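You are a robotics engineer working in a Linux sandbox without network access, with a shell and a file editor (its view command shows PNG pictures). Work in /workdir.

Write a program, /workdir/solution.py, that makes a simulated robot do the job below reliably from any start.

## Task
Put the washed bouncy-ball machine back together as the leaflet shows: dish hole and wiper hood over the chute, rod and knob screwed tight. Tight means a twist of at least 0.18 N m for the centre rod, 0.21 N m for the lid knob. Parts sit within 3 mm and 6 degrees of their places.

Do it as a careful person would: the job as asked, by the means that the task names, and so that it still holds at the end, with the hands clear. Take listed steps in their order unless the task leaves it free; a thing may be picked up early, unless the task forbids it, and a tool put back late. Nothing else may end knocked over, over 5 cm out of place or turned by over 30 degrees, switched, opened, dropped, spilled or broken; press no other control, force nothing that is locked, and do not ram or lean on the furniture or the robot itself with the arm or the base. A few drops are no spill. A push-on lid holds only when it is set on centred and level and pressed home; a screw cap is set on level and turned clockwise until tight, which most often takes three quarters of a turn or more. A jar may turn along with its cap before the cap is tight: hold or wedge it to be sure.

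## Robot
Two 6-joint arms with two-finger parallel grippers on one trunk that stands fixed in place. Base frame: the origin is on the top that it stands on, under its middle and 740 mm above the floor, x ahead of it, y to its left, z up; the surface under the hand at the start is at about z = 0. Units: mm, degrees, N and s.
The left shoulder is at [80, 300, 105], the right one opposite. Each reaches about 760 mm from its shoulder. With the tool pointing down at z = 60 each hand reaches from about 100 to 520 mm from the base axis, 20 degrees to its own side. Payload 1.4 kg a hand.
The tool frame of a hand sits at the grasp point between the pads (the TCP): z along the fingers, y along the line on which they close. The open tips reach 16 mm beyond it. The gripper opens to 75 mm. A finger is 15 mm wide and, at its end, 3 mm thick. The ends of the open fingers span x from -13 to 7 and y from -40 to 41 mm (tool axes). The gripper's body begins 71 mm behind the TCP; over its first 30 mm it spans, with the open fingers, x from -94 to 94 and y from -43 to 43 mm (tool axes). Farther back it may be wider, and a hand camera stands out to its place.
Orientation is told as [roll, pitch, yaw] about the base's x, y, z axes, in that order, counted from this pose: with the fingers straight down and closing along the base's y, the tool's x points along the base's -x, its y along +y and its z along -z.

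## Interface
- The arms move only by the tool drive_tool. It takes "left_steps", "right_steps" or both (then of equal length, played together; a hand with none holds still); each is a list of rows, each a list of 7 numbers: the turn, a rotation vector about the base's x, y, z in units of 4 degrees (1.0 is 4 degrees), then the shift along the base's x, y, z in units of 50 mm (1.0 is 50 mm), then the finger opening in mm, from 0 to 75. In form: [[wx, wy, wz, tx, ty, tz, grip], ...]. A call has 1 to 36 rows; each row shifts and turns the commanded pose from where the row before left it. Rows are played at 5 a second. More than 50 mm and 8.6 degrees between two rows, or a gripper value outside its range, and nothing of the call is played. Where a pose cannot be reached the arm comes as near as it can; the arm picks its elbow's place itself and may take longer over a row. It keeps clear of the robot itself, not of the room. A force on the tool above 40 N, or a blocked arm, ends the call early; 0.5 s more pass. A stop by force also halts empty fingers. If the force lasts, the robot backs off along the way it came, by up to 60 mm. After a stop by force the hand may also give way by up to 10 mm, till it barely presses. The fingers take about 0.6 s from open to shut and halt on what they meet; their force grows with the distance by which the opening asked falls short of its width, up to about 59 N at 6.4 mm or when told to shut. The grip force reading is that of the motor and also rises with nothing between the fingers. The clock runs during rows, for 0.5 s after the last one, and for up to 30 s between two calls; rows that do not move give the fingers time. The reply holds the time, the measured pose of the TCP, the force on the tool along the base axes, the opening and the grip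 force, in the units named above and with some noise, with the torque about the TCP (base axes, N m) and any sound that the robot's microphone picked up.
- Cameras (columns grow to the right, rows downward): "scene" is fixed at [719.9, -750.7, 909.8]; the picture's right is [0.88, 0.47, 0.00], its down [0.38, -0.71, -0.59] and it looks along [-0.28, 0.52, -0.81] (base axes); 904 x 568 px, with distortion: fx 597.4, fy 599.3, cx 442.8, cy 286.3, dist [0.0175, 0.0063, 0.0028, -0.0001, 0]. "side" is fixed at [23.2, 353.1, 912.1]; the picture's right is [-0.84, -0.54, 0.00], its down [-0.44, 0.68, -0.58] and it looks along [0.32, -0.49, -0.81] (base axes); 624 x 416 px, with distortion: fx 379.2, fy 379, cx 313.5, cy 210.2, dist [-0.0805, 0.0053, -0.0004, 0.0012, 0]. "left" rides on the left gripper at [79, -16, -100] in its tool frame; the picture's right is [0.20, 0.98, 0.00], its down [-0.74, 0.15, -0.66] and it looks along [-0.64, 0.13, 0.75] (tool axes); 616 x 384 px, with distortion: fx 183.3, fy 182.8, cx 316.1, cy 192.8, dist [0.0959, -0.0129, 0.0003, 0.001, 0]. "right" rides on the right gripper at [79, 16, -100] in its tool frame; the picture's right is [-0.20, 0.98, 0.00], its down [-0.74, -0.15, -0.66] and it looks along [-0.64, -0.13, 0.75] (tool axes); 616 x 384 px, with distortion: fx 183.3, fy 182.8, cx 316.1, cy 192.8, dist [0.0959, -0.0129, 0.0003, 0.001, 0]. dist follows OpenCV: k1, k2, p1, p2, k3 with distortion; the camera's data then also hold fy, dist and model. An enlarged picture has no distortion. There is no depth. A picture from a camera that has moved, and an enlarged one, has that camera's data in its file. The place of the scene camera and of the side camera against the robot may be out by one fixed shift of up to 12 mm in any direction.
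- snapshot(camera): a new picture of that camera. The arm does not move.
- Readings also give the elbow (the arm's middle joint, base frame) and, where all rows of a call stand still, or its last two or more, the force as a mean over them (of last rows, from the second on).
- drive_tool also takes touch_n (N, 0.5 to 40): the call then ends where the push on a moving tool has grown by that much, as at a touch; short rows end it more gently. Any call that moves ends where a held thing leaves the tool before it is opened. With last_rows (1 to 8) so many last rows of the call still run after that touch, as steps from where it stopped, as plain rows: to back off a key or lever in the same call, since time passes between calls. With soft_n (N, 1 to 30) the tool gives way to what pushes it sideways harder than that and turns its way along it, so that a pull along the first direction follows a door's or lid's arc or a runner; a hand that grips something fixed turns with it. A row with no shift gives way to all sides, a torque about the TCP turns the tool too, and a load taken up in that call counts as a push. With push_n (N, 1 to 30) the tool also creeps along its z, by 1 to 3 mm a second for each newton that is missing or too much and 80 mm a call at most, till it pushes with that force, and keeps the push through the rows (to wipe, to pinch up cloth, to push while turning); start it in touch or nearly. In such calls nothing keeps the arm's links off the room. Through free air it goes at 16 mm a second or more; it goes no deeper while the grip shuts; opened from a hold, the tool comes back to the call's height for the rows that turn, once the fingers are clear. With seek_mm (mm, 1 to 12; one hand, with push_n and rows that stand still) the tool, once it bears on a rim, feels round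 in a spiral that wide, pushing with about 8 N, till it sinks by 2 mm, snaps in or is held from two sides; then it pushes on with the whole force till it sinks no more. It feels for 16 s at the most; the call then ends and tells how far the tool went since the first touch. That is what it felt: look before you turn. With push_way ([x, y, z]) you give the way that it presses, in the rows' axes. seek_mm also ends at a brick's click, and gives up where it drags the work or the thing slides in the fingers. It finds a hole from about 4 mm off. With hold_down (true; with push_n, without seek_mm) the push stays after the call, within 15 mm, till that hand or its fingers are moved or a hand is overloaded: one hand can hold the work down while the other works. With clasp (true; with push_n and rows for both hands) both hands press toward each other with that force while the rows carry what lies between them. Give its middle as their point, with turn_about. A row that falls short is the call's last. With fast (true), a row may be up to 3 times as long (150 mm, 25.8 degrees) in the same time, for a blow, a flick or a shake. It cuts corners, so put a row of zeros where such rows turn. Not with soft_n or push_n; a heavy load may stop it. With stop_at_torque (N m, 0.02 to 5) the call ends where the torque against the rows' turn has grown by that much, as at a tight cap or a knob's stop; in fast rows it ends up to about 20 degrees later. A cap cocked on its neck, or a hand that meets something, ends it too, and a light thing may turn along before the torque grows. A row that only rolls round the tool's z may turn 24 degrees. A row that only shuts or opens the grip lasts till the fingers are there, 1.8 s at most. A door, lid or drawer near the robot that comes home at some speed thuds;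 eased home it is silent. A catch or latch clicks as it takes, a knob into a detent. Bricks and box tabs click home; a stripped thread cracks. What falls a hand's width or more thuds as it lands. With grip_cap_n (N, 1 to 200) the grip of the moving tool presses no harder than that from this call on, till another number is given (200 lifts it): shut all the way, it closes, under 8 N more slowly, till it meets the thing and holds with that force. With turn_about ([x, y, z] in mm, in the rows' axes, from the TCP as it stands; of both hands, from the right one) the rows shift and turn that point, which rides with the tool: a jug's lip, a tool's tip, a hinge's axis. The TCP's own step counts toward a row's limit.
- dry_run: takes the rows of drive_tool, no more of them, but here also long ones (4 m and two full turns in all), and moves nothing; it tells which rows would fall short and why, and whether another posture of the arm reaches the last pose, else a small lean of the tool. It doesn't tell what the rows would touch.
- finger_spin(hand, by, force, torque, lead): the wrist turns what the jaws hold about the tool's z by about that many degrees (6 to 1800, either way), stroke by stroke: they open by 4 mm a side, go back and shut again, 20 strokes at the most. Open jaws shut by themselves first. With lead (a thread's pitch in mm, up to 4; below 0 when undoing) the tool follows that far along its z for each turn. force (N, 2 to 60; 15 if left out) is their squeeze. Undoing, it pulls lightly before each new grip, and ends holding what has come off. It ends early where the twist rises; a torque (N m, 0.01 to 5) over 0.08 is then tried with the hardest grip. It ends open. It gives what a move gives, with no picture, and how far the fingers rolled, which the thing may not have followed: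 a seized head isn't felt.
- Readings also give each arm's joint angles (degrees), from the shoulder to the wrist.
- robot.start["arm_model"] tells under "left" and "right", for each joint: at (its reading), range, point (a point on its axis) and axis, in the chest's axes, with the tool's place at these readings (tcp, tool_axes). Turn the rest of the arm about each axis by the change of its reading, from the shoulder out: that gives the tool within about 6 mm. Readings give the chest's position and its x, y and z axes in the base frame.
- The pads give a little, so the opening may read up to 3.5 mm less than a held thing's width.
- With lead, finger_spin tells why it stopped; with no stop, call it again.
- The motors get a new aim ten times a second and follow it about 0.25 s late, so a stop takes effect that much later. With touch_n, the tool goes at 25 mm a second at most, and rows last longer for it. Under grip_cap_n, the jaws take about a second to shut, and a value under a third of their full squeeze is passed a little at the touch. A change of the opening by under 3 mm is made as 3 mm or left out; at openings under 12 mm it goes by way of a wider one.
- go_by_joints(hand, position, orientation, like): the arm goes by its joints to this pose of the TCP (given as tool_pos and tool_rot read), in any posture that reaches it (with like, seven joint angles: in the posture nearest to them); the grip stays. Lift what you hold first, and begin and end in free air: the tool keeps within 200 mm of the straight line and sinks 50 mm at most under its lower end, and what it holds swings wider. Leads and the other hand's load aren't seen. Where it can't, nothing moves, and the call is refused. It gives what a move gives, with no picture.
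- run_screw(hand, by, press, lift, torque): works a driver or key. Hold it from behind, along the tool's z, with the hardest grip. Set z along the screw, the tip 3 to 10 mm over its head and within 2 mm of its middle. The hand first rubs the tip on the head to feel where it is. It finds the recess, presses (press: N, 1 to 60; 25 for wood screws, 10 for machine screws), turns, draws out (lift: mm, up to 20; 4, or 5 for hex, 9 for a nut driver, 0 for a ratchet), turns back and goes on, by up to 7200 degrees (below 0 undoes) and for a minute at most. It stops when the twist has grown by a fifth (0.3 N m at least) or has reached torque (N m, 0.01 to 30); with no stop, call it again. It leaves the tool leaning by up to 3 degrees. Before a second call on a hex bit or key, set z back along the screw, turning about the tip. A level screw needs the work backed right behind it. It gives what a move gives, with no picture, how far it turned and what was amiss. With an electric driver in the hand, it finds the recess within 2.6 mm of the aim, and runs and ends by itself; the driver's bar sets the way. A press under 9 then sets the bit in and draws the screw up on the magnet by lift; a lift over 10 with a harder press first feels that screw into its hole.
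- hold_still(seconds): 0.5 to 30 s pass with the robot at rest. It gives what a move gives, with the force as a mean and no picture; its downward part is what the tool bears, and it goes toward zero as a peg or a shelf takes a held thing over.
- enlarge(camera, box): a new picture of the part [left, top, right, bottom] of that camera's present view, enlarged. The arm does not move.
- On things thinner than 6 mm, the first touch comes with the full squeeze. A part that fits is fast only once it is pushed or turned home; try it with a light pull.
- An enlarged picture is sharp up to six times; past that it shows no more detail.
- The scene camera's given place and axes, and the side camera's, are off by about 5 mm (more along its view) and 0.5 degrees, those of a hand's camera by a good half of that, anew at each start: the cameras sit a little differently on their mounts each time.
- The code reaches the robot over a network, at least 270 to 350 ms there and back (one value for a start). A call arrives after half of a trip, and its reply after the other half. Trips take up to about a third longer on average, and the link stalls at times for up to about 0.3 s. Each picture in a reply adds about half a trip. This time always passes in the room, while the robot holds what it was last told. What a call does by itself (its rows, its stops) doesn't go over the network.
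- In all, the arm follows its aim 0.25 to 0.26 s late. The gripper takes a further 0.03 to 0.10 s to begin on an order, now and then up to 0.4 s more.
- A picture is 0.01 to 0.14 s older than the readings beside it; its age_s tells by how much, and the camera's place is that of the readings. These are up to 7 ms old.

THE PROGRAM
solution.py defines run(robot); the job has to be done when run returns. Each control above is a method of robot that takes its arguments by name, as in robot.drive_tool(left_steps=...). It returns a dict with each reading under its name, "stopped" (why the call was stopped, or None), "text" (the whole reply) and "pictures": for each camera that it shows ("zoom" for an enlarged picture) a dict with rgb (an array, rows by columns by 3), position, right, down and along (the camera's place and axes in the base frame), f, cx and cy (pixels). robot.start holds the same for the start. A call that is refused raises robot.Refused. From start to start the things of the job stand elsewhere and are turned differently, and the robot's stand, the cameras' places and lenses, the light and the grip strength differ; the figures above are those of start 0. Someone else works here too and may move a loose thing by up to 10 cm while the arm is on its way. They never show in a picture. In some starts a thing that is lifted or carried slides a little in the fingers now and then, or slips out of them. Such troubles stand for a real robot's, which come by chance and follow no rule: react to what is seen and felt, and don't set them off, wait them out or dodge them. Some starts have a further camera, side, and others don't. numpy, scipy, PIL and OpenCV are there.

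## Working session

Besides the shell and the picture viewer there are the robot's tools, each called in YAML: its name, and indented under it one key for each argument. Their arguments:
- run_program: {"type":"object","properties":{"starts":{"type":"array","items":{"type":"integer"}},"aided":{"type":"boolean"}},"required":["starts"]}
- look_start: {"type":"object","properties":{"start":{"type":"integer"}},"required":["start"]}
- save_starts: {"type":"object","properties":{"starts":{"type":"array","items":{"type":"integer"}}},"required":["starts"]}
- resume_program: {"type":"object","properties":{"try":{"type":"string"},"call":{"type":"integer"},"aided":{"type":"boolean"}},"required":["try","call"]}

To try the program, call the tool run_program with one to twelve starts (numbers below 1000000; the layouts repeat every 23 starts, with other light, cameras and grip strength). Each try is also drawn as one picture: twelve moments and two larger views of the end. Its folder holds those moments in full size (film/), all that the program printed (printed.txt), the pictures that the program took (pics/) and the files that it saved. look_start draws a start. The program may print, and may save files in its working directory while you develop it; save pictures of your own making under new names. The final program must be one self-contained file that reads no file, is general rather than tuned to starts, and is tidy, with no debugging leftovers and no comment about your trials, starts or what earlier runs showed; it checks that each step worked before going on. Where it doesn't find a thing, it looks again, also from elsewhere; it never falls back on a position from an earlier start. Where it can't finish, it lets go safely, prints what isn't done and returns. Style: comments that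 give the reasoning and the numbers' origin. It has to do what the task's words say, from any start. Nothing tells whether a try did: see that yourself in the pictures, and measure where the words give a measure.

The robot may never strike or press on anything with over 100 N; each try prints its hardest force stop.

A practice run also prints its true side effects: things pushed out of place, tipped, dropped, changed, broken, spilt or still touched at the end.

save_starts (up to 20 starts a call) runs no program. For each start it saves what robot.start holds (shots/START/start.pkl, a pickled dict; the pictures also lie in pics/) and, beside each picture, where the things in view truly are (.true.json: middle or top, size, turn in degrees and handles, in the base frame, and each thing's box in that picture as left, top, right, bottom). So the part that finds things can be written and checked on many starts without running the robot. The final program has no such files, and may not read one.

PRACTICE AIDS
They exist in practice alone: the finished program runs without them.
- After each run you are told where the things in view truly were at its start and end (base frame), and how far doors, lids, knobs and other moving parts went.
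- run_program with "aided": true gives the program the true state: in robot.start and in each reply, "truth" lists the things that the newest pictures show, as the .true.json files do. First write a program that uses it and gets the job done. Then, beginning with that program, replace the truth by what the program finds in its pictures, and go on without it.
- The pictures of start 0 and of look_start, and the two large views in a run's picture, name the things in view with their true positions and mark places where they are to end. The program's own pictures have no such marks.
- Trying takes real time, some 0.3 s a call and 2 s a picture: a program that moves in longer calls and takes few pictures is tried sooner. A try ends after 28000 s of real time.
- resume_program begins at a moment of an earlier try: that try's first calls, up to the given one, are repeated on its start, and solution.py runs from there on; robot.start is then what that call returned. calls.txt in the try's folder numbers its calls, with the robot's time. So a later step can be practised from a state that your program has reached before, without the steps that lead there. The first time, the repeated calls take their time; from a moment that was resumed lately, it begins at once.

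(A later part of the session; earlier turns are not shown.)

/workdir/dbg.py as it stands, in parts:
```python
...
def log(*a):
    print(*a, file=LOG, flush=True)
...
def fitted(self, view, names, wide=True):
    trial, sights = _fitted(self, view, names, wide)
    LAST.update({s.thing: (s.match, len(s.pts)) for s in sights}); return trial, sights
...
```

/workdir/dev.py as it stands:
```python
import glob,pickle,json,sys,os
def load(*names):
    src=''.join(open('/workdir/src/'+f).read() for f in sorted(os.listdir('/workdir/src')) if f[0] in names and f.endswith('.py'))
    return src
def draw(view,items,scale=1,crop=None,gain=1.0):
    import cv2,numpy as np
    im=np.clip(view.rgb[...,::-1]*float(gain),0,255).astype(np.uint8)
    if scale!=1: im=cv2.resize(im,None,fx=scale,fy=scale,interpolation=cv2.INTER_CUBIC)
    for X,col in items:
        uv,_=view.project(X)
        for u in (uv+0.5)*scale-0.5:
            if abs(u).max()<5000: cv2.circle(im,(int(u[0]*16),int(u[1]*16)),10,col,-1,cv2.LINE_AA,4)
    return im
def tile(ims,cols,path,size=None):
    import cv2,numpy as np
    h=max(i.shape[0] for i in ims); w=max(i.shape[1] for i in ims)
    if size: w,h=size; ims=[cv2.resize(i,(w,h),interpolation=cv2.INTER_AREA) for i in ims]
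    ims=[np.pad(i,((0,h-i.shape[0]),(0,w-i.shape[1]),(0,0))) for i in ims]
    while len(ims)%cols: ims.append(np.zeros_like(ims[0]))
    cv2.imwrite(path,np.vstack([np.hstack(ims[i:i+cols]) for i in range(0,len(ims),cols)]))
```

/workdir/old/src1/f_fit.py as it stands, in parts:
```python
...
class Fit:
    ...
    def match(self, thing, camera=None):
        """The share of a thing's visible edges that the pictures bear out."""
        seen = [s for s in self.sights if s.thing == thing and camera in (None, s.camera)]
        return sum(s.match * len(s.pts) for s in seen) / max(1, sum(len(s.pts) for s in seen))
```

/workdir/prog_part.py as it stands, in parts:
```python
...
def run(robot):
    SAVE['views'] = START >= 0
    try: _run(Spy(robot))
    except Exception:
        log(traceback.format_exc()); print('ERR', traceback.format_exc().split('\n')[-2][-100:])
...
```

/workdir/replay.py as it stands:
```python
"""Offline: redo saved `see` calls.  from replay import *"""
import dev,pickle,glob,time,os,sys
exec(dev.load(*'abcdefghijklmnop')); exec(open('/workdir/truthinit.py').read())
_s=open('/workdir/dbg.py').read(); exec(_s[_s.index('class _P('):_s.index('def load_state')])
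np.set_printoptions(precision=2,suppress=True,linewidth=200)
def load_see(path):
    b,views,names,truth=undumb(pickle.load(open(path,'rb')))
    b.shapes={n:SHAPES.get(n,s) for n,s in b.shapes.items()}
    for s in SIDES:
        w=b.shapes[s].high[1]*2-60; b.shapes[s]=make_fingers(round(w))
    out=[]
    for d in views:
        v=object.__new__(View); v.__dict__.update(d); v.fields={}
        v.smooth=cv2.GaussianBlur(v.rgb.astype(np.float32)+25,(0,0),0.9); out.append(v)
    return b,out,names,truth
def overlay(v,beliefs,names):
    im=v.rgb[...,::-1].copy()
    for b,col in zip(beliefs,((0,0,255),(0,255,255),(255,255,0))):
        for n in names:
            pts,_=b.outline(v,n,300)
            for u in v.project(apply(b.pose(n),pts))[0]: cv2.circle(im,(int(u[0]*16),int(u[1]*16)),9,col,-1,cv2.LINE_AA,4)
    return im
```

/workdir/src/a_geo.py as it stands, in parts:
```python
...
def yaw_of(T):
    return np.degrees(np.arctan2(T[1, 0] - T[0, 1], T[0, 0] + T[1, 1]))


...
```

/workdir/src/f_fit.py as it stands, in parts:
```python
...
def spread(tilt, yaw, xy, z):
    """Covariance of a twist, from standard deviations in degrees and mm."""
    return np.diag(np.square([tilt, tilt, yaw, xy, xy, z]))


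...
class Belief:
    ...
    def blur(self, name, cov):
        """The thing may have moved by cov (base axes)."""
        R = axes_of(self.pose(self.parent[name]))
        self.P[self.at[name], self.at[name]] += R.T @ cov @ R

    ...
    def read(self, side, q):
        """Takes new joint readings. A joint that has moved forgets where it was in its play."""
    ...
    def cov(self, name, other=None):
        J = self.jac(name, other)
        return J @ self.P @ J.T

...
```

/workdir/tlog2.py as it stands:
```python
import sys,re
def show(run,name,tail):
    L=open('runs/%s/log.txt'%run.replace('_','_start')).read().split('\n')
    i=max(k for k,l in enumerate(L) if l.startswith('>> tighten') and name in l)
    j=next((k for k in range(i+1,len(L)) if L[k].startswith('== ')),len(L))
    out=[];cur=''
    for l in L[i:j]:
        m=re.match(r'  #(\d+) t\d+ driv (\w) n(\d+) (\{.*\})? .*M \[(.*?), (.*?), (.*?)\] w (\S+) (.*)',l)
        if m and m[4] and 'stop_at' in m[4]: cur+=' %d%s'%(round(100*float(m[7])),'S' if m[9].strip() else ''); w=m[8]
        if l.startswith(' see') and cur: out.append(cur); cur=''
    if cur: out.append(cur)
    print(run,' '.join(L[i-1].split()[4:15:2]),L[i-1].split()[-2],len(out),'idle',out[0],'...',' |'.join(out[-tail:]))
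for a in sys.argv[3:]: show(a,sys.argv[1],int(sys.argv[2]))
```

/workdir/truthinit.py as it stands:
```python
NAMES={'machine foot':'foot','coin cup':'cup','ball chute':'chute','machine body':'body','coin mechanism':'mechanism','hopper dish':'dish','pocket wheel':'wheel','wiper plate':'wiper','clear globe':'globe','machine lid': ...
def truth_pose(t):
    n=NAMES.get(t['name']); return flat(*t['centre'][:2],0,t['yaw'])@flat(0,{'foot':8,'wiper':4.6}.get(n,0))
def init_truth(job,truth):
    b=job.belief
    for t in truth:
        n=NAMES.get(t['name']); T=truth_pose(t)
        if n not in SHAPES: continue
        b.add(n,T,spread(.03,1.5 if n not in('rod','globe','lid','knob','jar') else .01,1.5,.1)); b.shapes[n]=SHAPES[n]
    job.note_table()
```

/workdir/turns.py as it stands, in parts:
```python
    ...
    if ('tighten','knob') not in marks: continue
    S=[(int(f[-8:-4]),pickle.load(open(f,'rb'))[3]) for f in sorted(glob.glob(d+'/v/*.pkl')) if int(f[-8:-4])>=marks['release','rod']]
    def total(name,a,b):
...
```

```bash
cd /workdir; python3 tlog2.py rod 8 032_163 032_170 032_172 032_164 032_165 032_166 032_167 032_168 032_169 032_171 032_173 032_174; echo; python3 tlog2.py knob 8 032_163 032_170 032_172 032_164 032_165 032_166 032_167 032_168 032_169 032_171 032_173 032_174; sed -n 1,245p src/f_fit.py
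```

```text
032_163 n26 -473.5, F -0.3, M 0.01, w 24 idle  3 -2 1 3 5 -2 1 2 ...  6 5 | 5 2 | 2 9 7 12 9 2 5 5 | 6 18 5 8 8 7 10 0 | 4 6 8 50 46 33 53 | 1S | -5S | -1S
032_170 n33 -473.1, F 0.4, M -0.04, w 24 idle  4 6 5 4 2 4 1 5 ...  6 2 | 8 4 | 7 5 3 1 11 3 2 0 | 2 8 7 8 9 2 5 0 | 2 13 9 54 31 37 45 | -13S | 1S | 5S
032_172 n21 -471.0, F 0.6, M -0.03, w 24 idle  9 3 0 3 2 6 5 6 ...  8 -2 | 5 1 | 7 8 8 9 6 8 6 9 | 7 3 6 4 3 6 7 5 | 12 3 1 8 45 31 48 | -8S | -14S | -18S
032_164 n23 472.7, F -0.9, M 0.0, w 24 idle  -5 8 1 5 2 6 3 -1 ...  6 2 | 8 2 | 5 9 5 9 8 12 7 5 | 4 7 11 4 8 4 5 -1 | 12 8 12 45 31 | -9S | 44 29 49 42 | 37 28 53 48
032_165 right 3 52 5 26 2.8 120 24 idle  1 6 4 3 4 3 1 1 ...  8 0 | 2 -1 | 3 11 10 7 7 10 9 4 | 4 5 0 10 5 4 2 2 | -2 6 10 4 -2S | 52 53 48 29 | 32 50 45 31 | 40 53 67 29
032_166 n22 -473.4, F 0.6, M -0.02, w 24 idle  5 -7 8 4 5 3 10 3 ...  11 5 | 2 1 | 15 7 6 7 5 4 -4 8 | 7 9 -2 8 4 5 6 2 | 2 11 11 7 44 37 28 43 | 22 48 56 28 | 27 54 40 25 | 31 53 50 31
032_167 right 3 52 5 26 2.9 120 23 idle  3 7 -1 4 2 6 1 1 ...  12 1 | 9 5 | 7 8 | 11 4 8 10 9 7 5 -4 | 4 5 7 6 10 -1 4 4 | 5 4 16 7 -1S | 22 50 49 25 | 23 48 47 22
032_168 left 3 52 5 26 2.6 90 30 idle  6 5 -4 6 -1 -1 ...  4 0 | 4 4 4 2 12 -6 | 4 7 5 9 6 -4 | 6 4 1 7 0 -4 | 3 4 -6 4 9 24 | 57 35 17 46 | 40 40 32 42 | 44 28 22 39
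032_169 n17 -471.9, F -0.3, M 0.0, w 30 idle  3 -7 6 -4 7 1 ...  8 7 | 8 11 6 -1 13 8 | 11 9 9 13 14 6 | 11 10 13 8 4 9 | 7 10 12 5 10 7 | 49 26 32 60 | 0S | 51 33 27 47
032_171 right 3 52 5 26 2.8 120 24 idle  0 3 6 4 2 7 2 -6 ...  7 3 | 4 4 | 1 7 4 3 5 0 -1 5 | 4 8 7 3 6 2 -1 2 | -5 11 9 4 28 47 37 19 | 41 28 53 53 | 37 31 52 41 | 45 18 45 52
032_173 n26 -472.4, F -2.0, M 0.06, w 23 idle  2 7 6 1 0 3 3 5 ...  3 -2 | 5 8 | 9 5 | 4 3 12 0 9 3 3 5 | 9 5 9 8 7 8 2 2 | 8 11 7 8 23 41 32 15 | 28 17 0S | 35 19 48 38
032_174 left 3 52 5 26 2.7 65 41 idle  2 3 -2 3 4 ...  2 6 2 -2 4 | 6 7 3 2 1 | 3 6 2 2 -1 | 3 1 -2 4 21 | 34 55 44 23 | 35 48 46 24 | 36 46 49 25 | 32 43 26 33

032_163 n28 -472.4, F 0.0, M -0.02, w 20 idle  3 -2 4 6 5 -1 ...  8 7 | 9 11 11 6 2 3 | 10 2 7 7 6 9 | 15 20 21 32 | -8S | 34 24 29 27 | 24 22 30 25 | -10S
032_170 n32 -473.2, F -0.2, M -0.01, w 20 idle  5 6 7 3 2 4 ...  4 5 | 4 10 10 12 1 2 | 9 8 10 5 4 9 | 15 19 22 26 | -16S | 4S | -13S | -21S
032_172 n22 -472.2, F 0.5, M -0.01, w 21 idle  -1 2 4 2 6 1 ...  10 9 3 1 11 4 | 8 5 9 3 2 3 | 16 12 17 19 25 | 19 19 29 23 | 22 28 34 23 | 39 27 30 29 | 27 22 28 24 | 29 29 37 31
032_164 left 11 60 7 31.4 1.8 90 21 idle  -2 3 2 3 3 3 ...  8 2 7 4 4 7 | 0 8 7 8 6 14 | 9 24 9 18 20 28 | 22 23 33 26 | 27 29 32 25 | 32 24 16 40 | 27 26 24 41 | -13S
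032_165 right 10 52 7 31.4 1.6 90 20 idle  11 5 4 10 6 5 ...  8 3 | 9 11 4 11 8 4 | 6 2 3 8 9 3 | 4 5 10 23 20 13 | 22 20 31 31 | 24 49 44 37 | -18S | -17S
032_166 n23 -470.8, F 0.5, M -0.02, w 21 idle  3 1 3 12 3 2 ...  11 5 6 5 6 3 | 11 7 7 10 8 7 | 14 15 22 18 | 30 20 30 25 | 20 30 47 50 | 54 42 24 28 | -20S | 28 31 55 71
032_167 left 11 60 7 31.4 1.8 90 21 idle  0 -1 5 6 4 4 ...  1 12 8 7 6 8 | 3 7 5 7 5 7 | 11 12 13 13 19 | 20 20 24 39 | 18 28 28 28 | 29 33 25 28 | 29 63 35 24 | 30 29 26 31
032_168 left 11 60 7 31.4 1.8 90 20 idle  1 -3 2 1 4 6 ...  8 0 | 5 5 7 12 2 -1 | 9 7 8 12 12 12 | 10 14 16 24 23 | 18 29 46 32 | 27 22 29 50 | 26 27 30 48 | 19 38 38 40
032_169 right 12 68 7 31.4 2.4 90 20 idle  2 0 2 4 5 0 ...  2 4 | 8 -8 4 5 7 9 | 2 9 6 8 4 12 | 12 13 17 16 | 22 16 24 23 | 20 25 21 23 | 1S | -5S
032_171 left 11 60 7 31.4 1.8 90 21 idle  4 6 3 4 3 2 ...  7 6 5 9 9 5 | 3 6 7 10 6 11 | 22 14 18 15 | 20 20 18 26 | 23 31 29 49 | 20 32 19 29 | 25 32 29 30 | 21 29 30 38
032_173 n25 -470.6, F -0.8, M 0.06, w 21 idle  2 -1 8 2 5 5 ...  12 7 4 14 9 4 | 8 12 7 5 6 13 | 12 17 22 15 20 | 20 26 27 25 | 18 30 34 26 | 30 29 26 26 | 36 24 28 21 | 30 25 32 25
032_174 left 12 68 7 31.4 2.2 65 27 idle  0 3 -1 4 2 ...  1 0 0 -2 -3 | 10 9 13 10 14 | 3 45 17 16 16 | 19 11 16 18 | 28 28 21 17 | 19 26 33 21 | 20 20 25 7 26 | 26 23 21 18


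# ---------------------------------------------------------------- where everything is

def spread(tilt, yaw, xy, z):
    """Covariance of a twist, from standard deviations in degrees and mm."""
    return np.diag(np.square([tilt, tilt, yaw, xy, xy, z]))


def lever(d):
    """Maps a twist about a point to the same motion about that point plus d."""
    A = np.eye(6)
    A[3:, :3] = np.radians(np.cross(np.eye(3), d)).T
    return A


def axes_of(T):
    return np.kron(np.eye(2), T[:3, :3])


class Sight:
    """One thing in one picture: the model's edge samples and the picture's edges near them."""

    def __init__(self, view, thing):
        self.view, self.thing, self.other = view, thing, view.camera
        self.pts, self.match, self.bold = np.zeros((0, 3)), 0.0, 0.0

    def search(self, belief, reach):
        self.pts, self.normal = belief.outline(self.view, self.thing)
        if len(self.pts) < 12:
            self.pts = self.pts[:0]
            return
        self.uv, depth = self.view.project(apply(belief.pose(self.thing), self.pts))
        self.px = self.view.f / np.median(depth)
        self.offsets, self.strength = self.view.edges_across(self.uv, self.normal, int(reach * self.px) + 3)

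    def rows(self, belief, width):
        """Weighted misses and their change with a twist of the thing. width: tolerance in mm."""
        if len(self.pts) == 0:
            return np.zeros((0, 6)), np.zeros(0)
        view, T = self.view, belief.pose(self.thing)
        view.T = belief.pose(view.camera)
        X = apply(T, self.pts)
        miss = self.offsets - ((view.project(X)[0] - self.uv) * self.normal).sum(1)[:, None]
        near = self.strength * np.exp(-0.5 * (miss / max(width * self.px, 0.9)) ** 2)
        total = near.sum(1)
        miss = (near * miss).sum(1) / (total + 1e-9)
        self.match = float(near.max(1).mean())
        self.bold = float((near / (27 - 26 * self.strength)).max(1).mean())  # edges three times as strong count half
        J = view.rates(X, self.normal, T[:3, 3])
        # Errors of the model and of the edges run along whole edges, so many samples count as few.
        sigma = np.hypot(max(0.15, 0.4 * width) * self.px, 0.35) * np.sqrt(max(1.0, len(X) / 40))
        scale = np.sqrt(total / (total + 0.15)) / sigma
        return J * scale[:, None], miss * scale


class Tie:
    """A thing lies at T in the frame of another (or of the base), give or take cov (base axes)."""

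    def __init__(self, thing, other, T, cov=None, weight=None):
        self.thing, self.other, self.T = thing, other, T
        self.weight = np.linalg.inv(np.linalg.cholesky(cov)) if weight is None else weight

    def rows(self, belief, width):
        return self.weight, self.weight @ twist_to(belief.pose(self.thing), belief.pose(self.other) @ self.T)


PLAY = 0.13  # degrees by which a joint's play shifts it, depending on how it last moved


class Belief:
    """Poses of arms, cameras and things with one joint covariance: an iterated Kalman filter.

    Each pose hangs on a parent (a hand, the foot, or None for the base). An arm is known by its
    base's pose and its joints' offsets, sag and play, so each picture from a hand teaches it too.
    """

    def __init__(self):
        self.value, self.parent, self.at, self.shapes, self.q = {}, {}, {}, {}, {}
        self.P = np.zeros((0, 0))
        for side in SIDES:
            # Spreads as found by comparing hand pictures of known things with the joint readings.
            self.add(side + " base", pose(p=BASE[side]), spread(1.2, 0.1, 8, 4))
            self.add(side + " offset", np.zeros(6), np.diag(np.square([1.6, 1.6, 1.6, 2, 1.6, 3])))
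            self.add(side + " sag", np.zeros(6), np.diag(np.square([0, 0.1, 0.1, 0.4, 0.8, 3])))
            self.add(side + " play", np.zeros(6), np.eye(6) * PLAY ** 2)
            self.parent[side] = side + " base"

    def copy(self):
        twin = copy.copy(self)
        twin.__dict__.update({key: item.copy() for key, item in vars(self).items()})
        return twin

    def add(self, name, value, cov, parent=None):
        """Sets a pose afresh, independent of all else; cov is in the parent's axes."""
        if name not in self.at:
            self.at[name] = slice(len(self.P), len(self.P) + 6)
            self.P = np.pad(self.P, (0, 6))
        i = self.at[name]
        self.P[i], self.P[:, i] = 0, 0
        self.P[i, i] = cov
        self.value[name], self.parent[name] = value, parent

    def blur(self, name, cov):
        """The thing may have moved by cov (base axes)."""
        R = axes_of(self.pose(self.parent[name]))
        self.P[self.at[name], self.at[name]] += R.T @ cov @ R

    def attach(self, name, parent):
        A = np.eye(len(self.P))
        A[self.at[name]] = axes_of(self.pose(parent)).T @ self.jac(name, parent)
        self.P = A @ self.P @ A.T
        self.value[name], self.parent[name] = self.pose(name, parent), parent

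    def read(self, side, q):
        """Takes new joint readings. A joint that has moved forgets where it was in its play."""
        keep, i = np.exp(-np.abs(q - self.q.get(side, q)) / 1.0), self.at[side + " play"]
        self.P[i] *= keep[:, None]
        self.P[:, i] *= keep
        self.P[i, i] += np.diag(1 - keep ** 2) * PLAY ** 2
        self.value[side + " play"] = self.value[side + " play"] * keep
        self.q[side] = q
        self.value[side + " weight"] = gravity(side, q)
        self.refresh()

    def refresh(self):
        for side, q in self.q.items():
            self.value[side] = pose(p=-BASE[side]) @ chain(side, q + self.linkage(side).offset)[6]

    def linkage(self, side):
        offset, sag, play, weight = (self.value[side + key] for key in (" offset", " sag", " play", " weight"))
        return Linkage(side, self.value[side + " base"] @ pose(p=-BASE[side]), offset + sag * weight + play)

    def pose(self, name, seen_from=None):
        if seen_from is not None:
            return inv(self.pose(seen_from)) @ self.pose(name)
        return np.eye(4) if name is None else self.pose(self.parent[name]) @ self.value[name]

    def jac(self, name, other=None):
        """How a pose twists (base axes) with the unknowns, by itself or against another."""
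        J, origin = np.zeros((6, len(self.P))), self.pose(name)[:3, 3]
        for link, sign in ((name, 1), (other, -1)):
            while link is not None:
                part = sign * lever(origin - self.pose(link)[:3, 3]) @ axes_of(self.pose(self.parent[link]))
                if link in SIDES:
                    part = part @ jacobian(link, self.q[link] + self.linkage(link).offset)
                    for key, scale in ((" offset", 1), (" play", 1), (" sag", self.value[link + " weight"])):
                        J[:, self.at[link + key]] += part * scale
                else:
                    J[:, self.at[link]] += part
                link = self.parent[link]
        return J

    def cov(self, name, other=None):
        J = self.jac(name, other)
        return J @ self.P @ J.T

    def step(self, prior, facts, width=0.0):
        """One Gauss-Newton step toward the best mix of the prior belief and the facts."""
        if not facts:
            return
        rows = [fact.rows(self, width) for fact in facts]
        J = np.vstack([self.jac(fact.thing, fact.other) for fact in facts])
        H = block_diag(*[A.T @ A for A, _ in rows])
        x = np.concatenate([twist_to(prior.value[n], self.value[n]) if self.value[n].ndim == 2
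                            else self.value[n] - prior.value[n] for n in self.at])
        PJ = prior.P @ J.T
        gain = PJ @ np.linalg.inv(np.eye(len(J)) + H @ J @ PJ)
        x = gain @ (np.concatenate([A.T @ miss for A, miss in rows]) + H @ J @ x)
        for n, i in self.at.items():
            self.value[n] = twisted(prior.value[n], x[i]) if self.value[n].ndim == 2 else prior.value[n] + x[i]
        P = prior.P - gain @ H @ PJ.T
        self.P = (P + P.T) / 2
        self.refresh()

    def learn(self, *facts):
        self.step(self.copy(), facts)

    def outline(self, view, name, most=500):
        view.T = self.pose(view.camera)
        toward = lambda n: apply(self.pose(n), self.shapes[n].middle) - view.T[:3, 3]
        size = lambda n: np.arcsin(min(1.0, self.shapes[n].radius / norm(toward(n))))
        others = [apply(self.pose(n), shape.tris) for n, shape in self.shapes.items() if n != name and not shape.clear
                  and unit(toward(n)) @ unit(toward(name)) > np.cos(size(n) + size(name))]
        return view.outline(self.shapes[name], self.pose(name), others, most)

    def lines(self, view, group):
        """Some 200 edge samples of these things, in the base frame, with their normals in the picture."""
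        lines = [(self.pose(n), *self.outline(view, n, 150)) for n in group]
        X, normal = np.vstack([apply(T, pts) for T, pts, _ in lines]), np.vstack([n for *_, n in lines])
        return X[::len(X) // 200 + 1], normal[::len(X) // 200 + 1]

    def in_view(self, view, group):
        """The share of these things that is in the picture and not hidden by anything else."""
        view.T = self.pose(view.camera)
        X = np.vstack([apply(self.pose(n), cover(self.shapes[n])[:, :3]) for n in group])
        X = X[::len(X) // 150 + 1]
        uv, depth = view.project(X)
        others = [apply(self.pose(n), shape.tris) for n, shape in self.shapes.items() if n not in group and not shape.clear]
        free = ~behind_balls(X, view.T[:3, 3], view.arms) & ~hidden(X, view.T[:3, 3], np.vstack(others))
        return float((view.shows(uv) & (depth > 20) & free).mean())

    def catch(self, view, group):
        """Searches a picture for things that move as one, as far as they may be off: many poses are
        drawn by chance, and the best are varied while the picture's edges are made sharper."""
        X, normal = self.lines(view, group)
        if len(X) < 20:
            return None
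        T = self.pose(group[0])
        px = view.f / np.median(view.project(X)[1])
        J = view.rates(X, normal, T[:3, 3]) / (px * np.sqrt(len(X)))
        # The doubt is split into independent ways to move, each with the mm by which it shifts the edges.
        root = np.linalg.cholesky(self.cov(group[0], view.camera) + 1e-6 * np.eye(6))
        _, shift, ways = np.linalg.svd(J @ root, full_matrices=False)
        if shift[0] < 0.6:
            return None
        ways = ways @ root.T
        rng = np.random.default_rng(0)
        x = 1.5 * rng.normal(size=(int(np.clip(4 * np.prod(1 + 2.5 * shift), 600, 20000)), 6)) * (shift > 0.3)
        for blur in (2.0, 1.4, 1.0, 0.7, 0.5):
            moves = x @ ways
            points = X + moves[:, None, 3:] + np.cross(np.radians(moves[:, None, :3]), X - T[:3, 3])
            score = view.agreement(points, normal, blur * px)
            x = x[np.argsort(0.006 * score.max() * (x * x).sum(1) - score)[:30]]
            best = x[0]
            x = np.vstack([x, np.repeat(x, 25, 0) + rng.normal(size=(750, 6)) * np.minimum(0.5, 0.4 * blur / shift)])
        return Tie(group[0], view.camera, inv(view.T) @ twisted(T, best @ ways), weight=J / 0.5)

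    def fitted(self, views, names, wide=True):
        """The belief after pulling these things onto the pictures' edges, and the sights that did it."""
        trial, hints, groups = self.copy(), [], {}
        for name in names if wide else []:
            groups.setdefault("foot" if self.parent[name] == "foot" else name, []).append(name)
        for view, group in itertools.product(views, groups.values()):
            hint = trial.catch(view, group)
            if hint is not None:
                hints.append(hint)
                trial.step(self, hints)
        sights = [Sight(view, name) for view in views for name in names]
        for widths in ((1.6, 1.3, 1.0, 0.8), (0.6, 0.45, 0.3, 0.3, 0.25, 0.25)):
            for sight in sights:
                sight.search(trial, 2.5 * widths[0])
            for width in widths:
                trial.step(self, sights, width)
        return trial, sights
```

```bash
cd /workdir; cat > wyaw.py <<'EOF'
from replay import *
def go(run,last=7):
    d='runs/%s'%run.replace('_','_start')
    L=open(d+'/log.txt').read().split('\n')
    marks=[(int(l.split('#')[1].split()[0]),l.split()[1],l.split()[-1]) for l in L if l.startswith(('>> tighten','>> pick','>> clear_off'))]
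    rod=[m for m in marks if m[1]=='tighten' and m[2]=='rod'][-1][0]
    globe=[m for m in marks if m[2]=='globe'][0][0]
    knob=[m for m in marks if m[1]=='tighten' and m[2]=='knob'][-1][0]
    files=sorted(glob.glob(d+'/v/*.pkl')); num=lambda f:int(f[-8:-4])
    A=[f for f in files if rod<num(f)<globe]; B=[f for f in files if globe<num(f)<knob]; C=[f for f in files if num(f)>knob]
    out=[]
    for tag,fs in (('rod',A[:1]+A[len(A)//2:len(A)//2+1]+A[-last:]),('mid',B),('knob',C[:1]+C[len(C)//2:len(C)//2+1]+C[-last:])):
        s=tag+':'
        for f in fs:
            b,views,names,truth=load_see(f)
            if 'wiper' not in names: continue
            b.blur('wiper',spread(0.2,3,0.3,0.3))
            t,sights=b.fitted(views,names,False)
            m=max(x.match for x in sights if x.thing=='wiper')
            T=t.value['wiper']
            s+=' %d:%.1f(%.1f)'%(num(f),yaw_of(T),np.sqrt(t.cov('wiper','foot')[2,2]))
        out.append(s)
    print(run,'\n  '+'\n  '.join(out),flush=True)
for r in sys.argv[1:]: go(r)
EOF
(python3 wyaw.py 032_163 032_170 032_172 > /tmp/a.txt &) ; python3 wyaw.py 032_164 032_165 032_166; sleep 5; cat /tmp/a.txt
```

```text
032_164 
  rod: 501:-0.2(0.2) 595:-0.1(0.5) 683:-1.1(0.6) 696:-4.6(0.6) 698:-4.4(0.6) 707:-5.2(0.6) 712:-4.8(0.6) 714:-4.6(0.6) 722:-4.6(0.6)
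  mid: 746:-5.3(0.2) 747:-7.0(0.5) 749:-5.1(3.0) 752:-4.2(0.9) 754:-5.1(0.5) 761:-5.2(0.4) 766:-5.6(0.3) 784:-5.5(0.3) 785:-4.7(0.4) 788:-5.3(0.2) 791:-4.8(0.4) 793:-5.1(0.5) 795:-5.1(0.5) 805:-4.6(0.7) 811:-5.6(0.7) 815:-5.1(3.0) 818:-5.4(0.3) 828:-5.3(0.2) 831:-4.4(0.3) 834:-4.9(3.0) 836:-4.9(3.0) 838:-4.9(3.0) 844:-4.9(3.0)
  knob: 851:-4.4(0.3) 923:-5.0(3.0) 985:-5.0(3.0) 993:-5.0(3.0) 1001:-5.0(3.0) 1003:-5.0(3.0) 1011:-5.0(3.0) 1019:-5.0(3.0) 1021:-5.0(3.0)
032_165 
  rod: 465:-0.0(0.3) 575:0.2(0.5) 672:-4.4(0.6) 681:-4.4(0.6) 683:-4.4(0.6) 691:-4.8(0.6) 693:-4.6(0.6) 701:-4.6(0.6) 703:-4.6(0.6)
  mid: 725:-5.6(0.3) 726:-5.4(3.0) 730:-5.3(0.2) 733:-5.3(0.3) 735:-5.2(0.3) 737:-5.3(0.3) 744:-5.4(0.3) 749:-5.4(0.3) 761:-5.4(3.0) 762:-4.3(0.6) 764:-5.4(0.3) 767:-5.3(3.0) 779:-5.1(0.2) 780:-5.1(0.3) 784:-5.6(0.2) 787:-5.3(3.0) 789:-5.3(3.0) 799:-5.3(3.0) 805:-5.3(3.0) 810:-5.3(3.0) 812:-5.0(0.3) 824:-4.9(0.3) 828:-5.4(0.2) 831:-5.3(3.0) 837:-5.3(3.0)
  knob: 844:-5.4(0.3) 910:-5.3(3.0) 966:-5.3(3.0) 976:-5.3(3.0) 984:-5.3(3.0) 986:-5.3(3.0) 994:-5.3(3.0) 996:-5.3(3.0) 1001:-5.3(3.0)
032_166 
  rod: 389:-0.2(0.2) 486:-0.9(0.5) 545:-0.1(0.6) 558:-2.8(0.6) 571:-6.0(0.6) 573:-5.3(0.6) 586:-5.7(0.6) 594:-5.3(0.7) 602:-5.3(0.7)
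  mid: 626:-5.5(0.2) 630:-5.7(0.1) 633:-5.7(0.4) 635:-5.6(0.4) 637:-5.7(0.4) 644:-5.5(0.2) 649:-5.4(0.2) 663:-5.4(0.2) 667:-5.4(0.1) 670:-5.4(0.5) 672:-5.5(0.5) 682:-5.3(0.3) 688:-5.9(0.6) 692:-5.5(3.0) 705:-5.2(0.3) 709:-5.4(0.1) 712:-5.4(3.0) 714:-5.4(3.0) 720:-5.4(3.0) 725:-5.4(3.0)
  knob: 728:-5.1(0.2) 794:-5.3(3.0) 848:-5.3(3.0) 856:-5.3(3.0) 858:-5.3(3.0) 866:-5.3(3.0) 874:-5.3(3.0) 879:-5.3(3.0) 881:-5.3(3.0)
032_163 
  rod: 534:0.1(0.2) 640:0.6(0.5) 722:-1.9(0.5) 735:-5.6(0.6) 737:-5.3(0.6) 748:-5.2(0.6) 750:-4.8(0.6) 755:-4.1(0.6) 760:-4.4(0.6)
  mid: 781:-4.8(0.2) 782:-4.8(3.0) 786:-4.9(0.2) 789:-4.9(0.2) 796:-5.1(0.2) 801:-4.8(0.2) 816:-4.9(0.2) 817:-5.5(0.4) 821:-4.8(0.1) 824:-4.7(0.5) 826:-4.4(0.5) 828:-4.6(0.5) 838:-5.0(0.6) 844:-5.1(0.8) 848:-4.9(3.0) 851:-5.7(0.4) 863:-5.0(0.3) 866:-5.2(0.2) 869:-5.0(3.0) 871:-5.0(3.0) 873:-5.0(3.0) 879:-5.0(3.0) 884:-5.0(3.0)
  knob: 887:-5.1(0.3) 967:-5.0(3.0) 1033:-5.0(3.0) 1035:-5.0(3.0) 1040:-5.0(3.0) 1048:-5.0(3.0) 1050:-5.0(3.0) 1058:-5.0(3.0) 1060:-5.0(3.0)
032_170 
  rod: 464:0.7(0.2) 567:-0.0(0.5) 656:-1.6(0.5) 669:-5.3(0.5) 671:-4.7(0.5) 682:-5.1(0.5) 687:-4.9(0.5) 689:-5.0(0.5) 694:-4.4(0.5)
  mid: 703:-4.6(3.0) 719:-4.3(0.2) 720:-4.9(3.0) 724:-4.1(0.2) 727:-4.5(0.2) 729:-4.5(0.2) 731:-4.5(0.2) 738:-4.5(0.2) 743:-4.8(0.2) 757:-4.5(0.2) 758:-4.7(0.3) 762:-4.3(0.2) 765:-4.6(3.0) 767:-4.6(3.0) 769:-4.6(3.0) 781:-4.6(3.0) 787:-4.6(3.0) 792:-4.6(3.0) 797:-4.6(3.0) 811:-5.3(0.3) 814:-5.4(0.3) 817:-5.0(3.0) 819:-5.0(3.0) 827:-5.0(3.0) 833:-5.0(3.0)
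  knob: 837:-5.6(0.3) 905:-5.1(3.0) 955:-5.1(3.0) 957:-5.1(3.0) 967:-5.1(3.0) 975:-5.1(3.0) 980:-5.1(3.0) 985:-5.1(3.0) 990:-5.1(3.0)
```

```bash
cd /workdir; cat turns.py; ls -d runs/023_* runs/025_* | tr '\n' ' '; ls runs/025_start92 | head -30; python3 - <<'EOF'
import json,glob
f=sorted(glob.glob('/workdir/shots/0/pics/*.true.json'))[0]
d=json.load(open(f))
print(json.dumps(d)[:1500])
EOF
```

```text
import sys,re,pickle,glob,numpy as np
for d in sorted(glob.glob('runs/%s_*'%sys.argv[1])):
    L=open(d+'/log.txt').read().split('\n'); line=d[-7:]
    marks={}
    for l in L:
        m=re.match(r'>> (release|tighten|pick) #(\d+) (rod|knob|globe)',l)
        if m: marks[m[1],m[3]]=int(m[2])
    if ('tighten','knob') not in marks: continue
    S=[(int(f[-8:-4]),pickle.load(open(f,'rb'))[3]) for f in sorted(glob.glob(d+'/v/*.pkl')) if int(f[-8:-4])>=marks['release','rod']]
    def total(name,a,b):
        y=np.array([t[name]['yaw'] for n,t in S if a<=n<=b]); return -((np.diff(y)+300)%360-300).sum()
    r=marks['release','rod']; g=marks['pick','globe']; k=marks['release','knob']
    a,b=total('rod',r,g),total('rod',g,9999)
    print(line,'rod %d + %d = %d'%(a,b,a+b),'knob %d (on rod %d)'%(total('knob',k,9999),total('knob',k,9999)-total('rod',k,9999)),'z0',[t['rod']['foot_top_z'][0] for n,t in S if n>=r][0],'end',S[-1][1]['rod']['foot_top_z'],S[-1][1]['knob']['foot_top_z'],'wiper',(S[-1][1]['wiper']['yaw']-S[-1][1]['foot']['yaw']+180)%360-180)
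runs/023_start69 runs/023_start70 runs/023_start71 runs/023_start72 runs/023_start73 runs/023_start74 runs/023_start76 runs/023_start78 runs/023_start82 runs/023_start83 runs/023_start85 runs/023_start87 runs/025_start103 runs/025_start104 runs/025_start105 runs/025_start106 runs/025_start111 runs/025_start113 runs/025_start114 runs/025_start92 runs/025_start93 runs/025_start94 runs/025_start95 runs/025_start99 calls.txt
film
film.png
lags.pkl
log.txt
o
pics
printed.txt
solution.py
state_0077.pkl
state_0085.pkl
state_0123.pkl
state_0170.pkl
state_0199.pkl
state_0208.pkl
state_0249.pkl
state_0295.pkl
state_0297.pkl
state_0324.pkl
state_0342.pkl
state_0388.pkl
state_0392.pkl
state_0433.pkl
state_0478.pkl
state_0513.pkl
state_0780.pkl
state_0814.pkl
state_0858.pkl
state_0898.pkl
state_1114.pkl
{"time_s": 0.0, "things": [{"name": "machine foot", "centre": [286.0, -188.0, 82.0], "size": [140.0, 156.0, 164.0], "yaw": -118.0, "tilt": 0, "foot_top_z": [0.0, 164.0]}, {"name": "coin cup", "centre": [470.0, -169.0, 18.0], "size": [56.0, 28.0, 36.0], "yaw": 143.0, "tilt": 0, "foot_top_z": [0.0, 36.0]}, {"name": "ball chute", "centre": [107.0, 50.0, 17.0], "size": [38.0, 64.0, 33.0], "yaw": 13.0, "tilt": 0, "foot_top_z": [0.0, 33.0]}, {"name": "machine body", "centre": [481.0, 120.0, 50.0], "size": [112.0, 112.0, 100.0], "yaw": 76.0, "tilt": 0, "foot_top_z": [0.0, 100.0], "box": [-17, 95, 219, 274]}, {"name": "coin mechanism", "centre": [367.0, -2.0, 27.0], "size": [62.0, 40.0, 54.0], "yaw": 115.0, "tilt": 0, "foot_top_z": [0.0, 54.0]}, {"name": "hopper dish", "centre": [238.0, 179.0, 19.0], "size": [124.0, 124.0, 38.0], "yaw": 71.0, "tilt": 0, "foot_top_z": [0.0, 38.0], "box": [221, -3, 230, 2]}, {"name": "pocket wheel", "centre": [403.0, -331.0, 12.0], "size": [102.0, 102.0, 24.0],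 "yaw": -37.0, "tilt": 0, "foot_top_z": [0.0, 25.0]}, {"name": "wiper plate", "centre": [510.0, -249.0, 12.0], "size": [44.0, 89.0, 23.0], "yaw": -28.0, "tilt": 0, "foot_top_z": [0.0, 23.0]}, {"name": "clear globe", "centre": [682.0, -430.0, 50.0], "size": [114.0, 114.0, 100.0], "yaw": -133.0, "tilt": 0, "foot_top_z": [0.0, 100.0]}, {"name": "machine lid", "centre": [516.0, -527.0, 16.0], "size": [123.0, 123.0, 32.0], "yaw": -61.0, "tilt": 0, "foot_top_z": [0.0, 32.0]}, {"name": "centre rod", "ce
```

View /workdir/runs/032_start170/film.png

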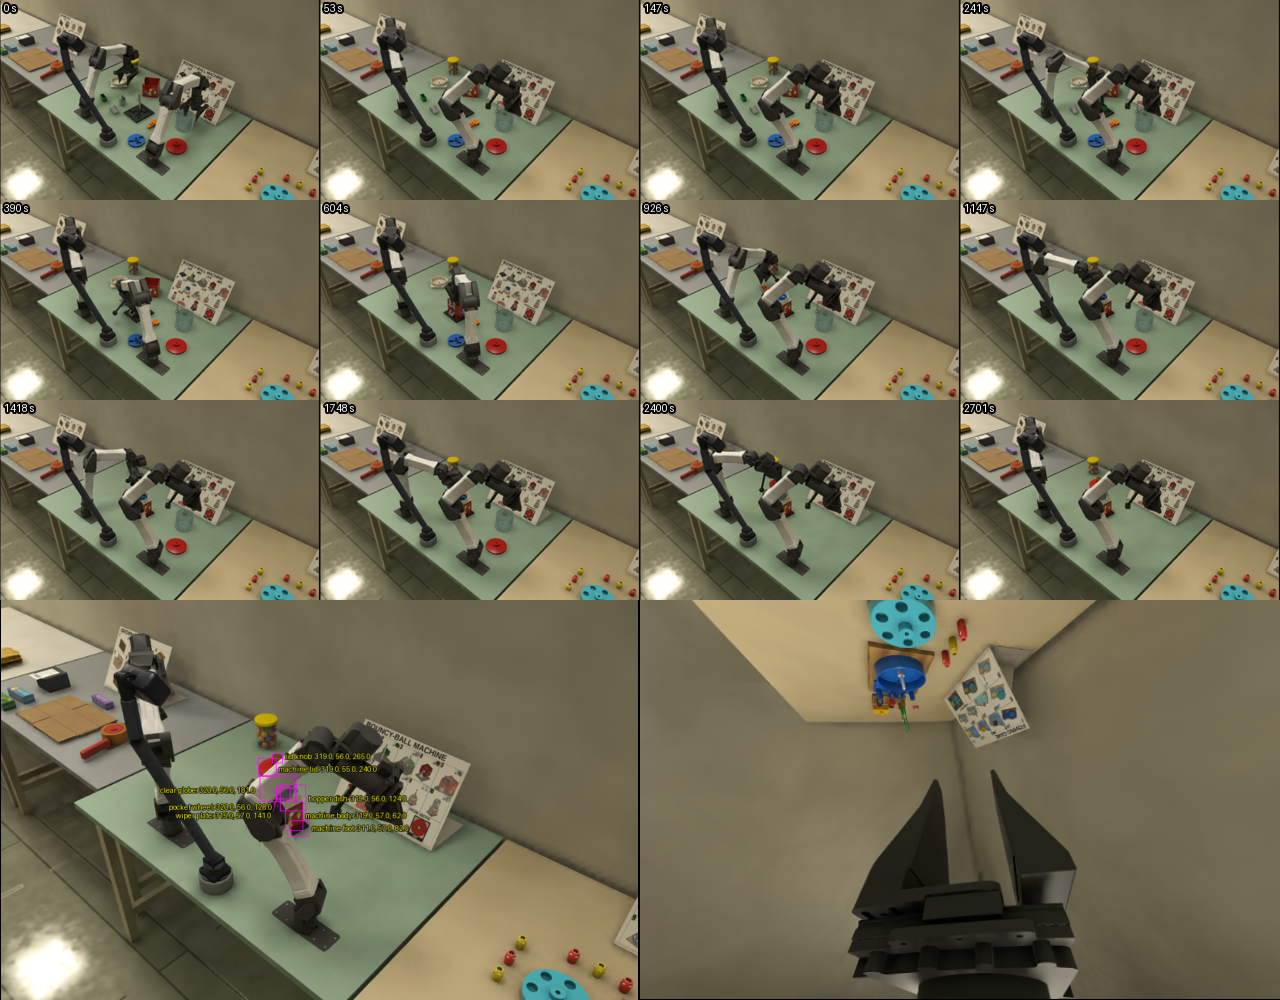

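```bash
cd /workdir; cat > /tmp/t.py <<'EOF'
import sys,re,pickle,glob,numpy as np
for d in sorted(glob.glob('runs/025_*'))+sorted(glob.glob('runs/023_*'))[:6]:
    L=open(d+'/log.txt').read().split('\n')
    marks={}
    for l in L:
        m=re.match(r'>> (release|tighten|pick) #(\d+) (rod|knob|globe)',l)
        if m: marks[m[1],m[3]]=int(m[2])
    if ('tighten','knob') not in marks: continue
    S=[(int(f[-8:-4]),pickle.load(open(f,'rb'))[3]) for f in sorted(glob.glob(d+'/v/*.pkl')) if int(f[-8:-4])>=marks['release','rod']]
    k=marks['release','knob']
    rod=np.r_[0,np.cumsum(-((np.diff([t['rod']['yaw'] for n,t in S])+300)%360-300))]
    kn=np.r_[0,np.cumsum(-((np.diff([t['knob']['yaw'] for n,t in S])+300)%360-300)*np.array([n>k for n,t in S[1:]]))]
    out=[];last=None
    for (n,t),r,q in zip(S,rod,kn):
        w=(t['wiper']['yaw']-t['foot']['yaw']+180)%360-180
        key=(r,q if q>1100 else 0,w,t['wiper']['centre'][2])
        if r>rod[-1]-200 and key!=last: out.append('%s r%d k%d w%d/%d'%('' if n<k else '*',r,q,w,t['wiper']['centre'][2]-140))
        last=key
    print(d[5:],' |'.join(out))
EOF
python3 - < /tmp/t.py
```

```text
025_start103  r2186 k0 w-1/2 | r2276 k0 w-5/2 | r2366 k0 w-6/1 | r2367 k0 w-6/1 | r2367 k0 w-5/1 |* r2367 k656 w-6/1 |* r2367 k834 w-5/1 |* r2367 k1012 w-6/1 |* r2367 k1102 w-6/1 |* r2367 k1192 w-6/1 |* r2367 k1281 w-6/1 |* r2367 k1368 w-6/2 |* r2367 k1414 w-6/2 |* r2367 k1444 w-4/2 |* r2367 k1446 w-4/2 |* r2367 k1450 w-4/2 |* r2367 k1451 w-4/2 |* r2367 k1453 w-4/2 |* r2367 k1454 w-4/2 |* r2368 k1454 w-4/2 |* r2368 k1456 w-4/2 |* r2368 k1457 w-4/2 |* r2368 k1458 w-4/2 |* r2368 k1459 w-4/2 |* r2368 k1461 w-4/2 |* r2368 k1462 w-4/2
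025_start104  r2188 k0 w-2/2 | r2308 k0 w-6/2 | r2367 k0 w-6/1 | r2366 k0 w-6/1 | r2367 k0 w-5/1 | r2366 k0 w-5/1 | r2367 k0 w-5/1 | r2367 k0 w-4/1 | r2367 k0 w-5/1 | r2367 k0 w-4/1 | r2366 k0 w-4/1 | r2367 k0 w-4/1 | r2366 k0 w-4/1 | r2367 k0 w-4/1 | r2366 k0 w-4/1 | r2367 k0 w-4/1 | r2366 k0 w-3/1 | r2367 k0 w-4/1 | r2366 k0 w-3/1 | r2365 k0 w-3/1 | r2367 k0 w-3/1 | r2370 k0 w-3/1 | r2369 k0 w-3/1 | r2374 k0 w-3/1 | r2377 k0 w-3/1 |* r2377 k303 w-4/1 |* r2377 k1115 w-4/1 |* r2377 k1205 w-4/1 |* r2377 k1293 w-4/1 |* r2377 k1365 w-4/2 |* r2377 k1407 w-5/2 |* r2377 k1423 w-5/2 |* r2377 k1438 w-5/2 |* r2378 k1442 w-5/2
025_start105  r2172 k0 w-2/2 | r2261 k0 w-5/2 | r2349 k0 w-6/1 | r2359 k0 w-5/1 | r2361 k0 w-6/1 | r2361 k0 w-5/1 | r2361 k0 w-6/1 | r2361 k0 w-5/1 |* r2361 k1116 w-5/1 |* r2361 k1179 w-5/1 |* r2361 k1244 w-5/1 |* r2361 k1307 w-6/2 |* r2361 k1369 w-6/2 |* r2361 k1412 w-6/2 |* r2361 k1458 w-5/2 |* r2362 k1458 w-5/2 |* r2362 k1458 w-4/2
025_start106  r2192 k0 w-2/2 | r2310 k0 w-5/2 | r2365 k0 w-6/1 | r2365 k0 w-5/1 |* r2365 k1103 w-5/1 |* r2365 k1193 w-5/1 |* r2365 k1282 w-5/1 |* r2365 k1340 w-5/2 |* r2365 k1396 w-5/2 |* r2365 k1418 w-5/2 |* r2365 k1425 w-5/2 |* r2365 k1426 w-5/2
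025_start111  r2171 k0 w-1/2 | r2261 k0 w-5/2 | r2350 k0 w-6/1 | r2367 k0 w-6/1 | r2367 k0 w-5/1 | r2367 k0 w-6/1 | r2366 k0 w-5/1 | r2368 k0 w-6/1 | r2367 k0 w-6/1 | r2367 k0 w-5/1 | r2368 k0 w-6/1 | r2368 k0 w-5/1 | r2368 k0 w-6/1 | r2368 k0 w-5/1 |* r2368 k1183 w-5/1 |* r2368 k1273 w-5/1 |* r2368 k1359 w-5/2 |* r2368 k1415 w-5/2 |* r2368 k1439 w-4/2 |* r2369 k1441 w-4/2 |* r2369 k1444 w-4/2 |* r2369 k1446 w-4/2
025_start113  r2189 k0 w-2/2 | r2280 k0 w-6/2 | r2365 k0 w-6/1 |* r2365 k1103 w-6/1 |* r2365 k1192 w-6/1 |* r2365 k1282 w-6/1 |* r2365 k1356 w-6/2 |* r2365 k1412 w-5/2 |* r2365 k1443 w-4/2 |* r2366 k1445 w-4/2 |* r2366 k1447 w-4/2
025_start92  r2195 k0 w-1/2 | r2285 k0 w-5/2 | r2364 k0 w-6/1 | r2364 k0 w-5/1 |* r2364 k1107 w-5/1 |* r2364 k1199 w-5/1 |* r2364 k1290 w-5/1 |* r2364 k1364 w-5/2 |* r2364 k1417 w-5/2 |* r2364 k1422 w-5/2 |* r2364 k1428 w-5/2 |* r2364 k1441 w-4/2 |* r2364 k1442 w-4/2 |* r2364 k1444 w-4/2
025_start99  r2185 k0 w-2/2 | r2274 k0 w-6/2 | r2357 k0 w-7/1 | r2357 k0 w-6/1 | r2355 k0 w-5/1 | r2356 k0 w-5/1 | r2357 k0 w-5/1 | r2358 k0 w-5/1 | r2357 k0 w-5/1 | r2357 k0 w-4/1 | r2357 k0 w-3/1 | r2358 k0 w-4/1 | r2357 k0 w-3/1 | r2358 k0 w-4/1 |* r2358 k930 w-5/1 |* r2358 k1110 w-5/1 |* r2358 k1200 w-5/1 |* r2358 k1290 w-5/1 |* r2358 k1378 w-5/2 |* r2358 k1434 w-5/2 |* r2358 k1434 w-4/2 |* r2358 k1435 w-4/2 |* r2358 k1436 w-4/2 |* r2358 k1437 w-4/2 |* r2358 k1438 w-4/2 |* r2358 k1439 w-4/2 |* r2358 k1445 w-4/2 |* r2358 k1447 w-4/2 |* r2358 k1452 w-4/2
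023_start69  r2175 k0 w-5/2 | r2264 k0 w-6/2 | r2289 k0 w-5/2 |* r2289 k1108 w-5/2 |* r2289 k1198 w-5/2 |* r2289 k1287 w-5/2 |* r2289 k1376 w-5/2 |* r2289 k1462 w-4/2 |* r2289 k1519 w-3/2
023_start71  r2193 k0 w-4/2 | r2320 k0 w-5/2 | r2317 k0 w-5/2 |* r2317 k1182 w-5/2 |* r2317 k1272 w-5/2 |* r2317 k1360 w-5/2 |* r2317 k1444 w-5/2 |* r2317 k1459 w-4/2 |* r2317 k1463 w-3/2 |* r2317 k1468 w-3/2
023_start72 * r2265 k388 w-2/2 |* r2306 k477 w-6/2 |* r2308 k566 w-6/2 |* r2309 k656 w-6/2 |* r2310 k834 w-6/2 |* r2311 k1011 w-6/2 |* r2312 k1189 w-6/2 |* r2312 k1279 w-6/2 |* r2313 k1368 w-6/2 |* r2314 k1457 w-6/2 |* r2314 k1546 w-6/2 |* r2315 k1636 w-6/2 |* r2315 k1725 w-6/2 |* r2350 k1805 w-6/2 |* r2381 k1837 w-6/1 |* r2383 k1839 w-6/1
023_start73  r2294 k0 w-6/2 | r2410 k0 w-6/1 | r2516 k0 w-7/1 | r2514 k0 w-5/1 | r2513 k0 w-4/1 | r2506 k0 w-4/1 | r2499 k0 w2/1 |* r2487 k0 w5/1 |* r2490 k30 w2/1 |* r2487 k120 w2/1 |* r2473 k205 w4/1 |* r2465 k288 w5/1 |* r2463 k377 w4/1 |* r2456 k467 w3/1 |* r2455 k555 w3/1 |* r2450 k642 w3/1 |* r2448 k730 w3/1 |* r2445 k816 w4/1 |* r2441 k904 w4/1 |* r2439 k990 w5/1 |* r2438 k1081 w4/1 |* r2437 k1171 w4/1 |* r2442 k1239 w1/1 |* r2444 k1242 w1/1 |* r2448 k1245 w-6/1 |* r2450 k1247 w-6/1
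023_start74  r2186 k0 w-2/2 | r2307 k0 w-6/2 | r2364 k0 w-6/1 |* r2364 k1102 w-6/1 |* r2364 k1192 w-6/1 |* r2364 k1282 w-6/1 |* r2364 k1372 w-6/2 |* r2364 k1436 w-5/2 |* r2364 k1443 w-4/2 |* r2364 k1444 w-4/2
```

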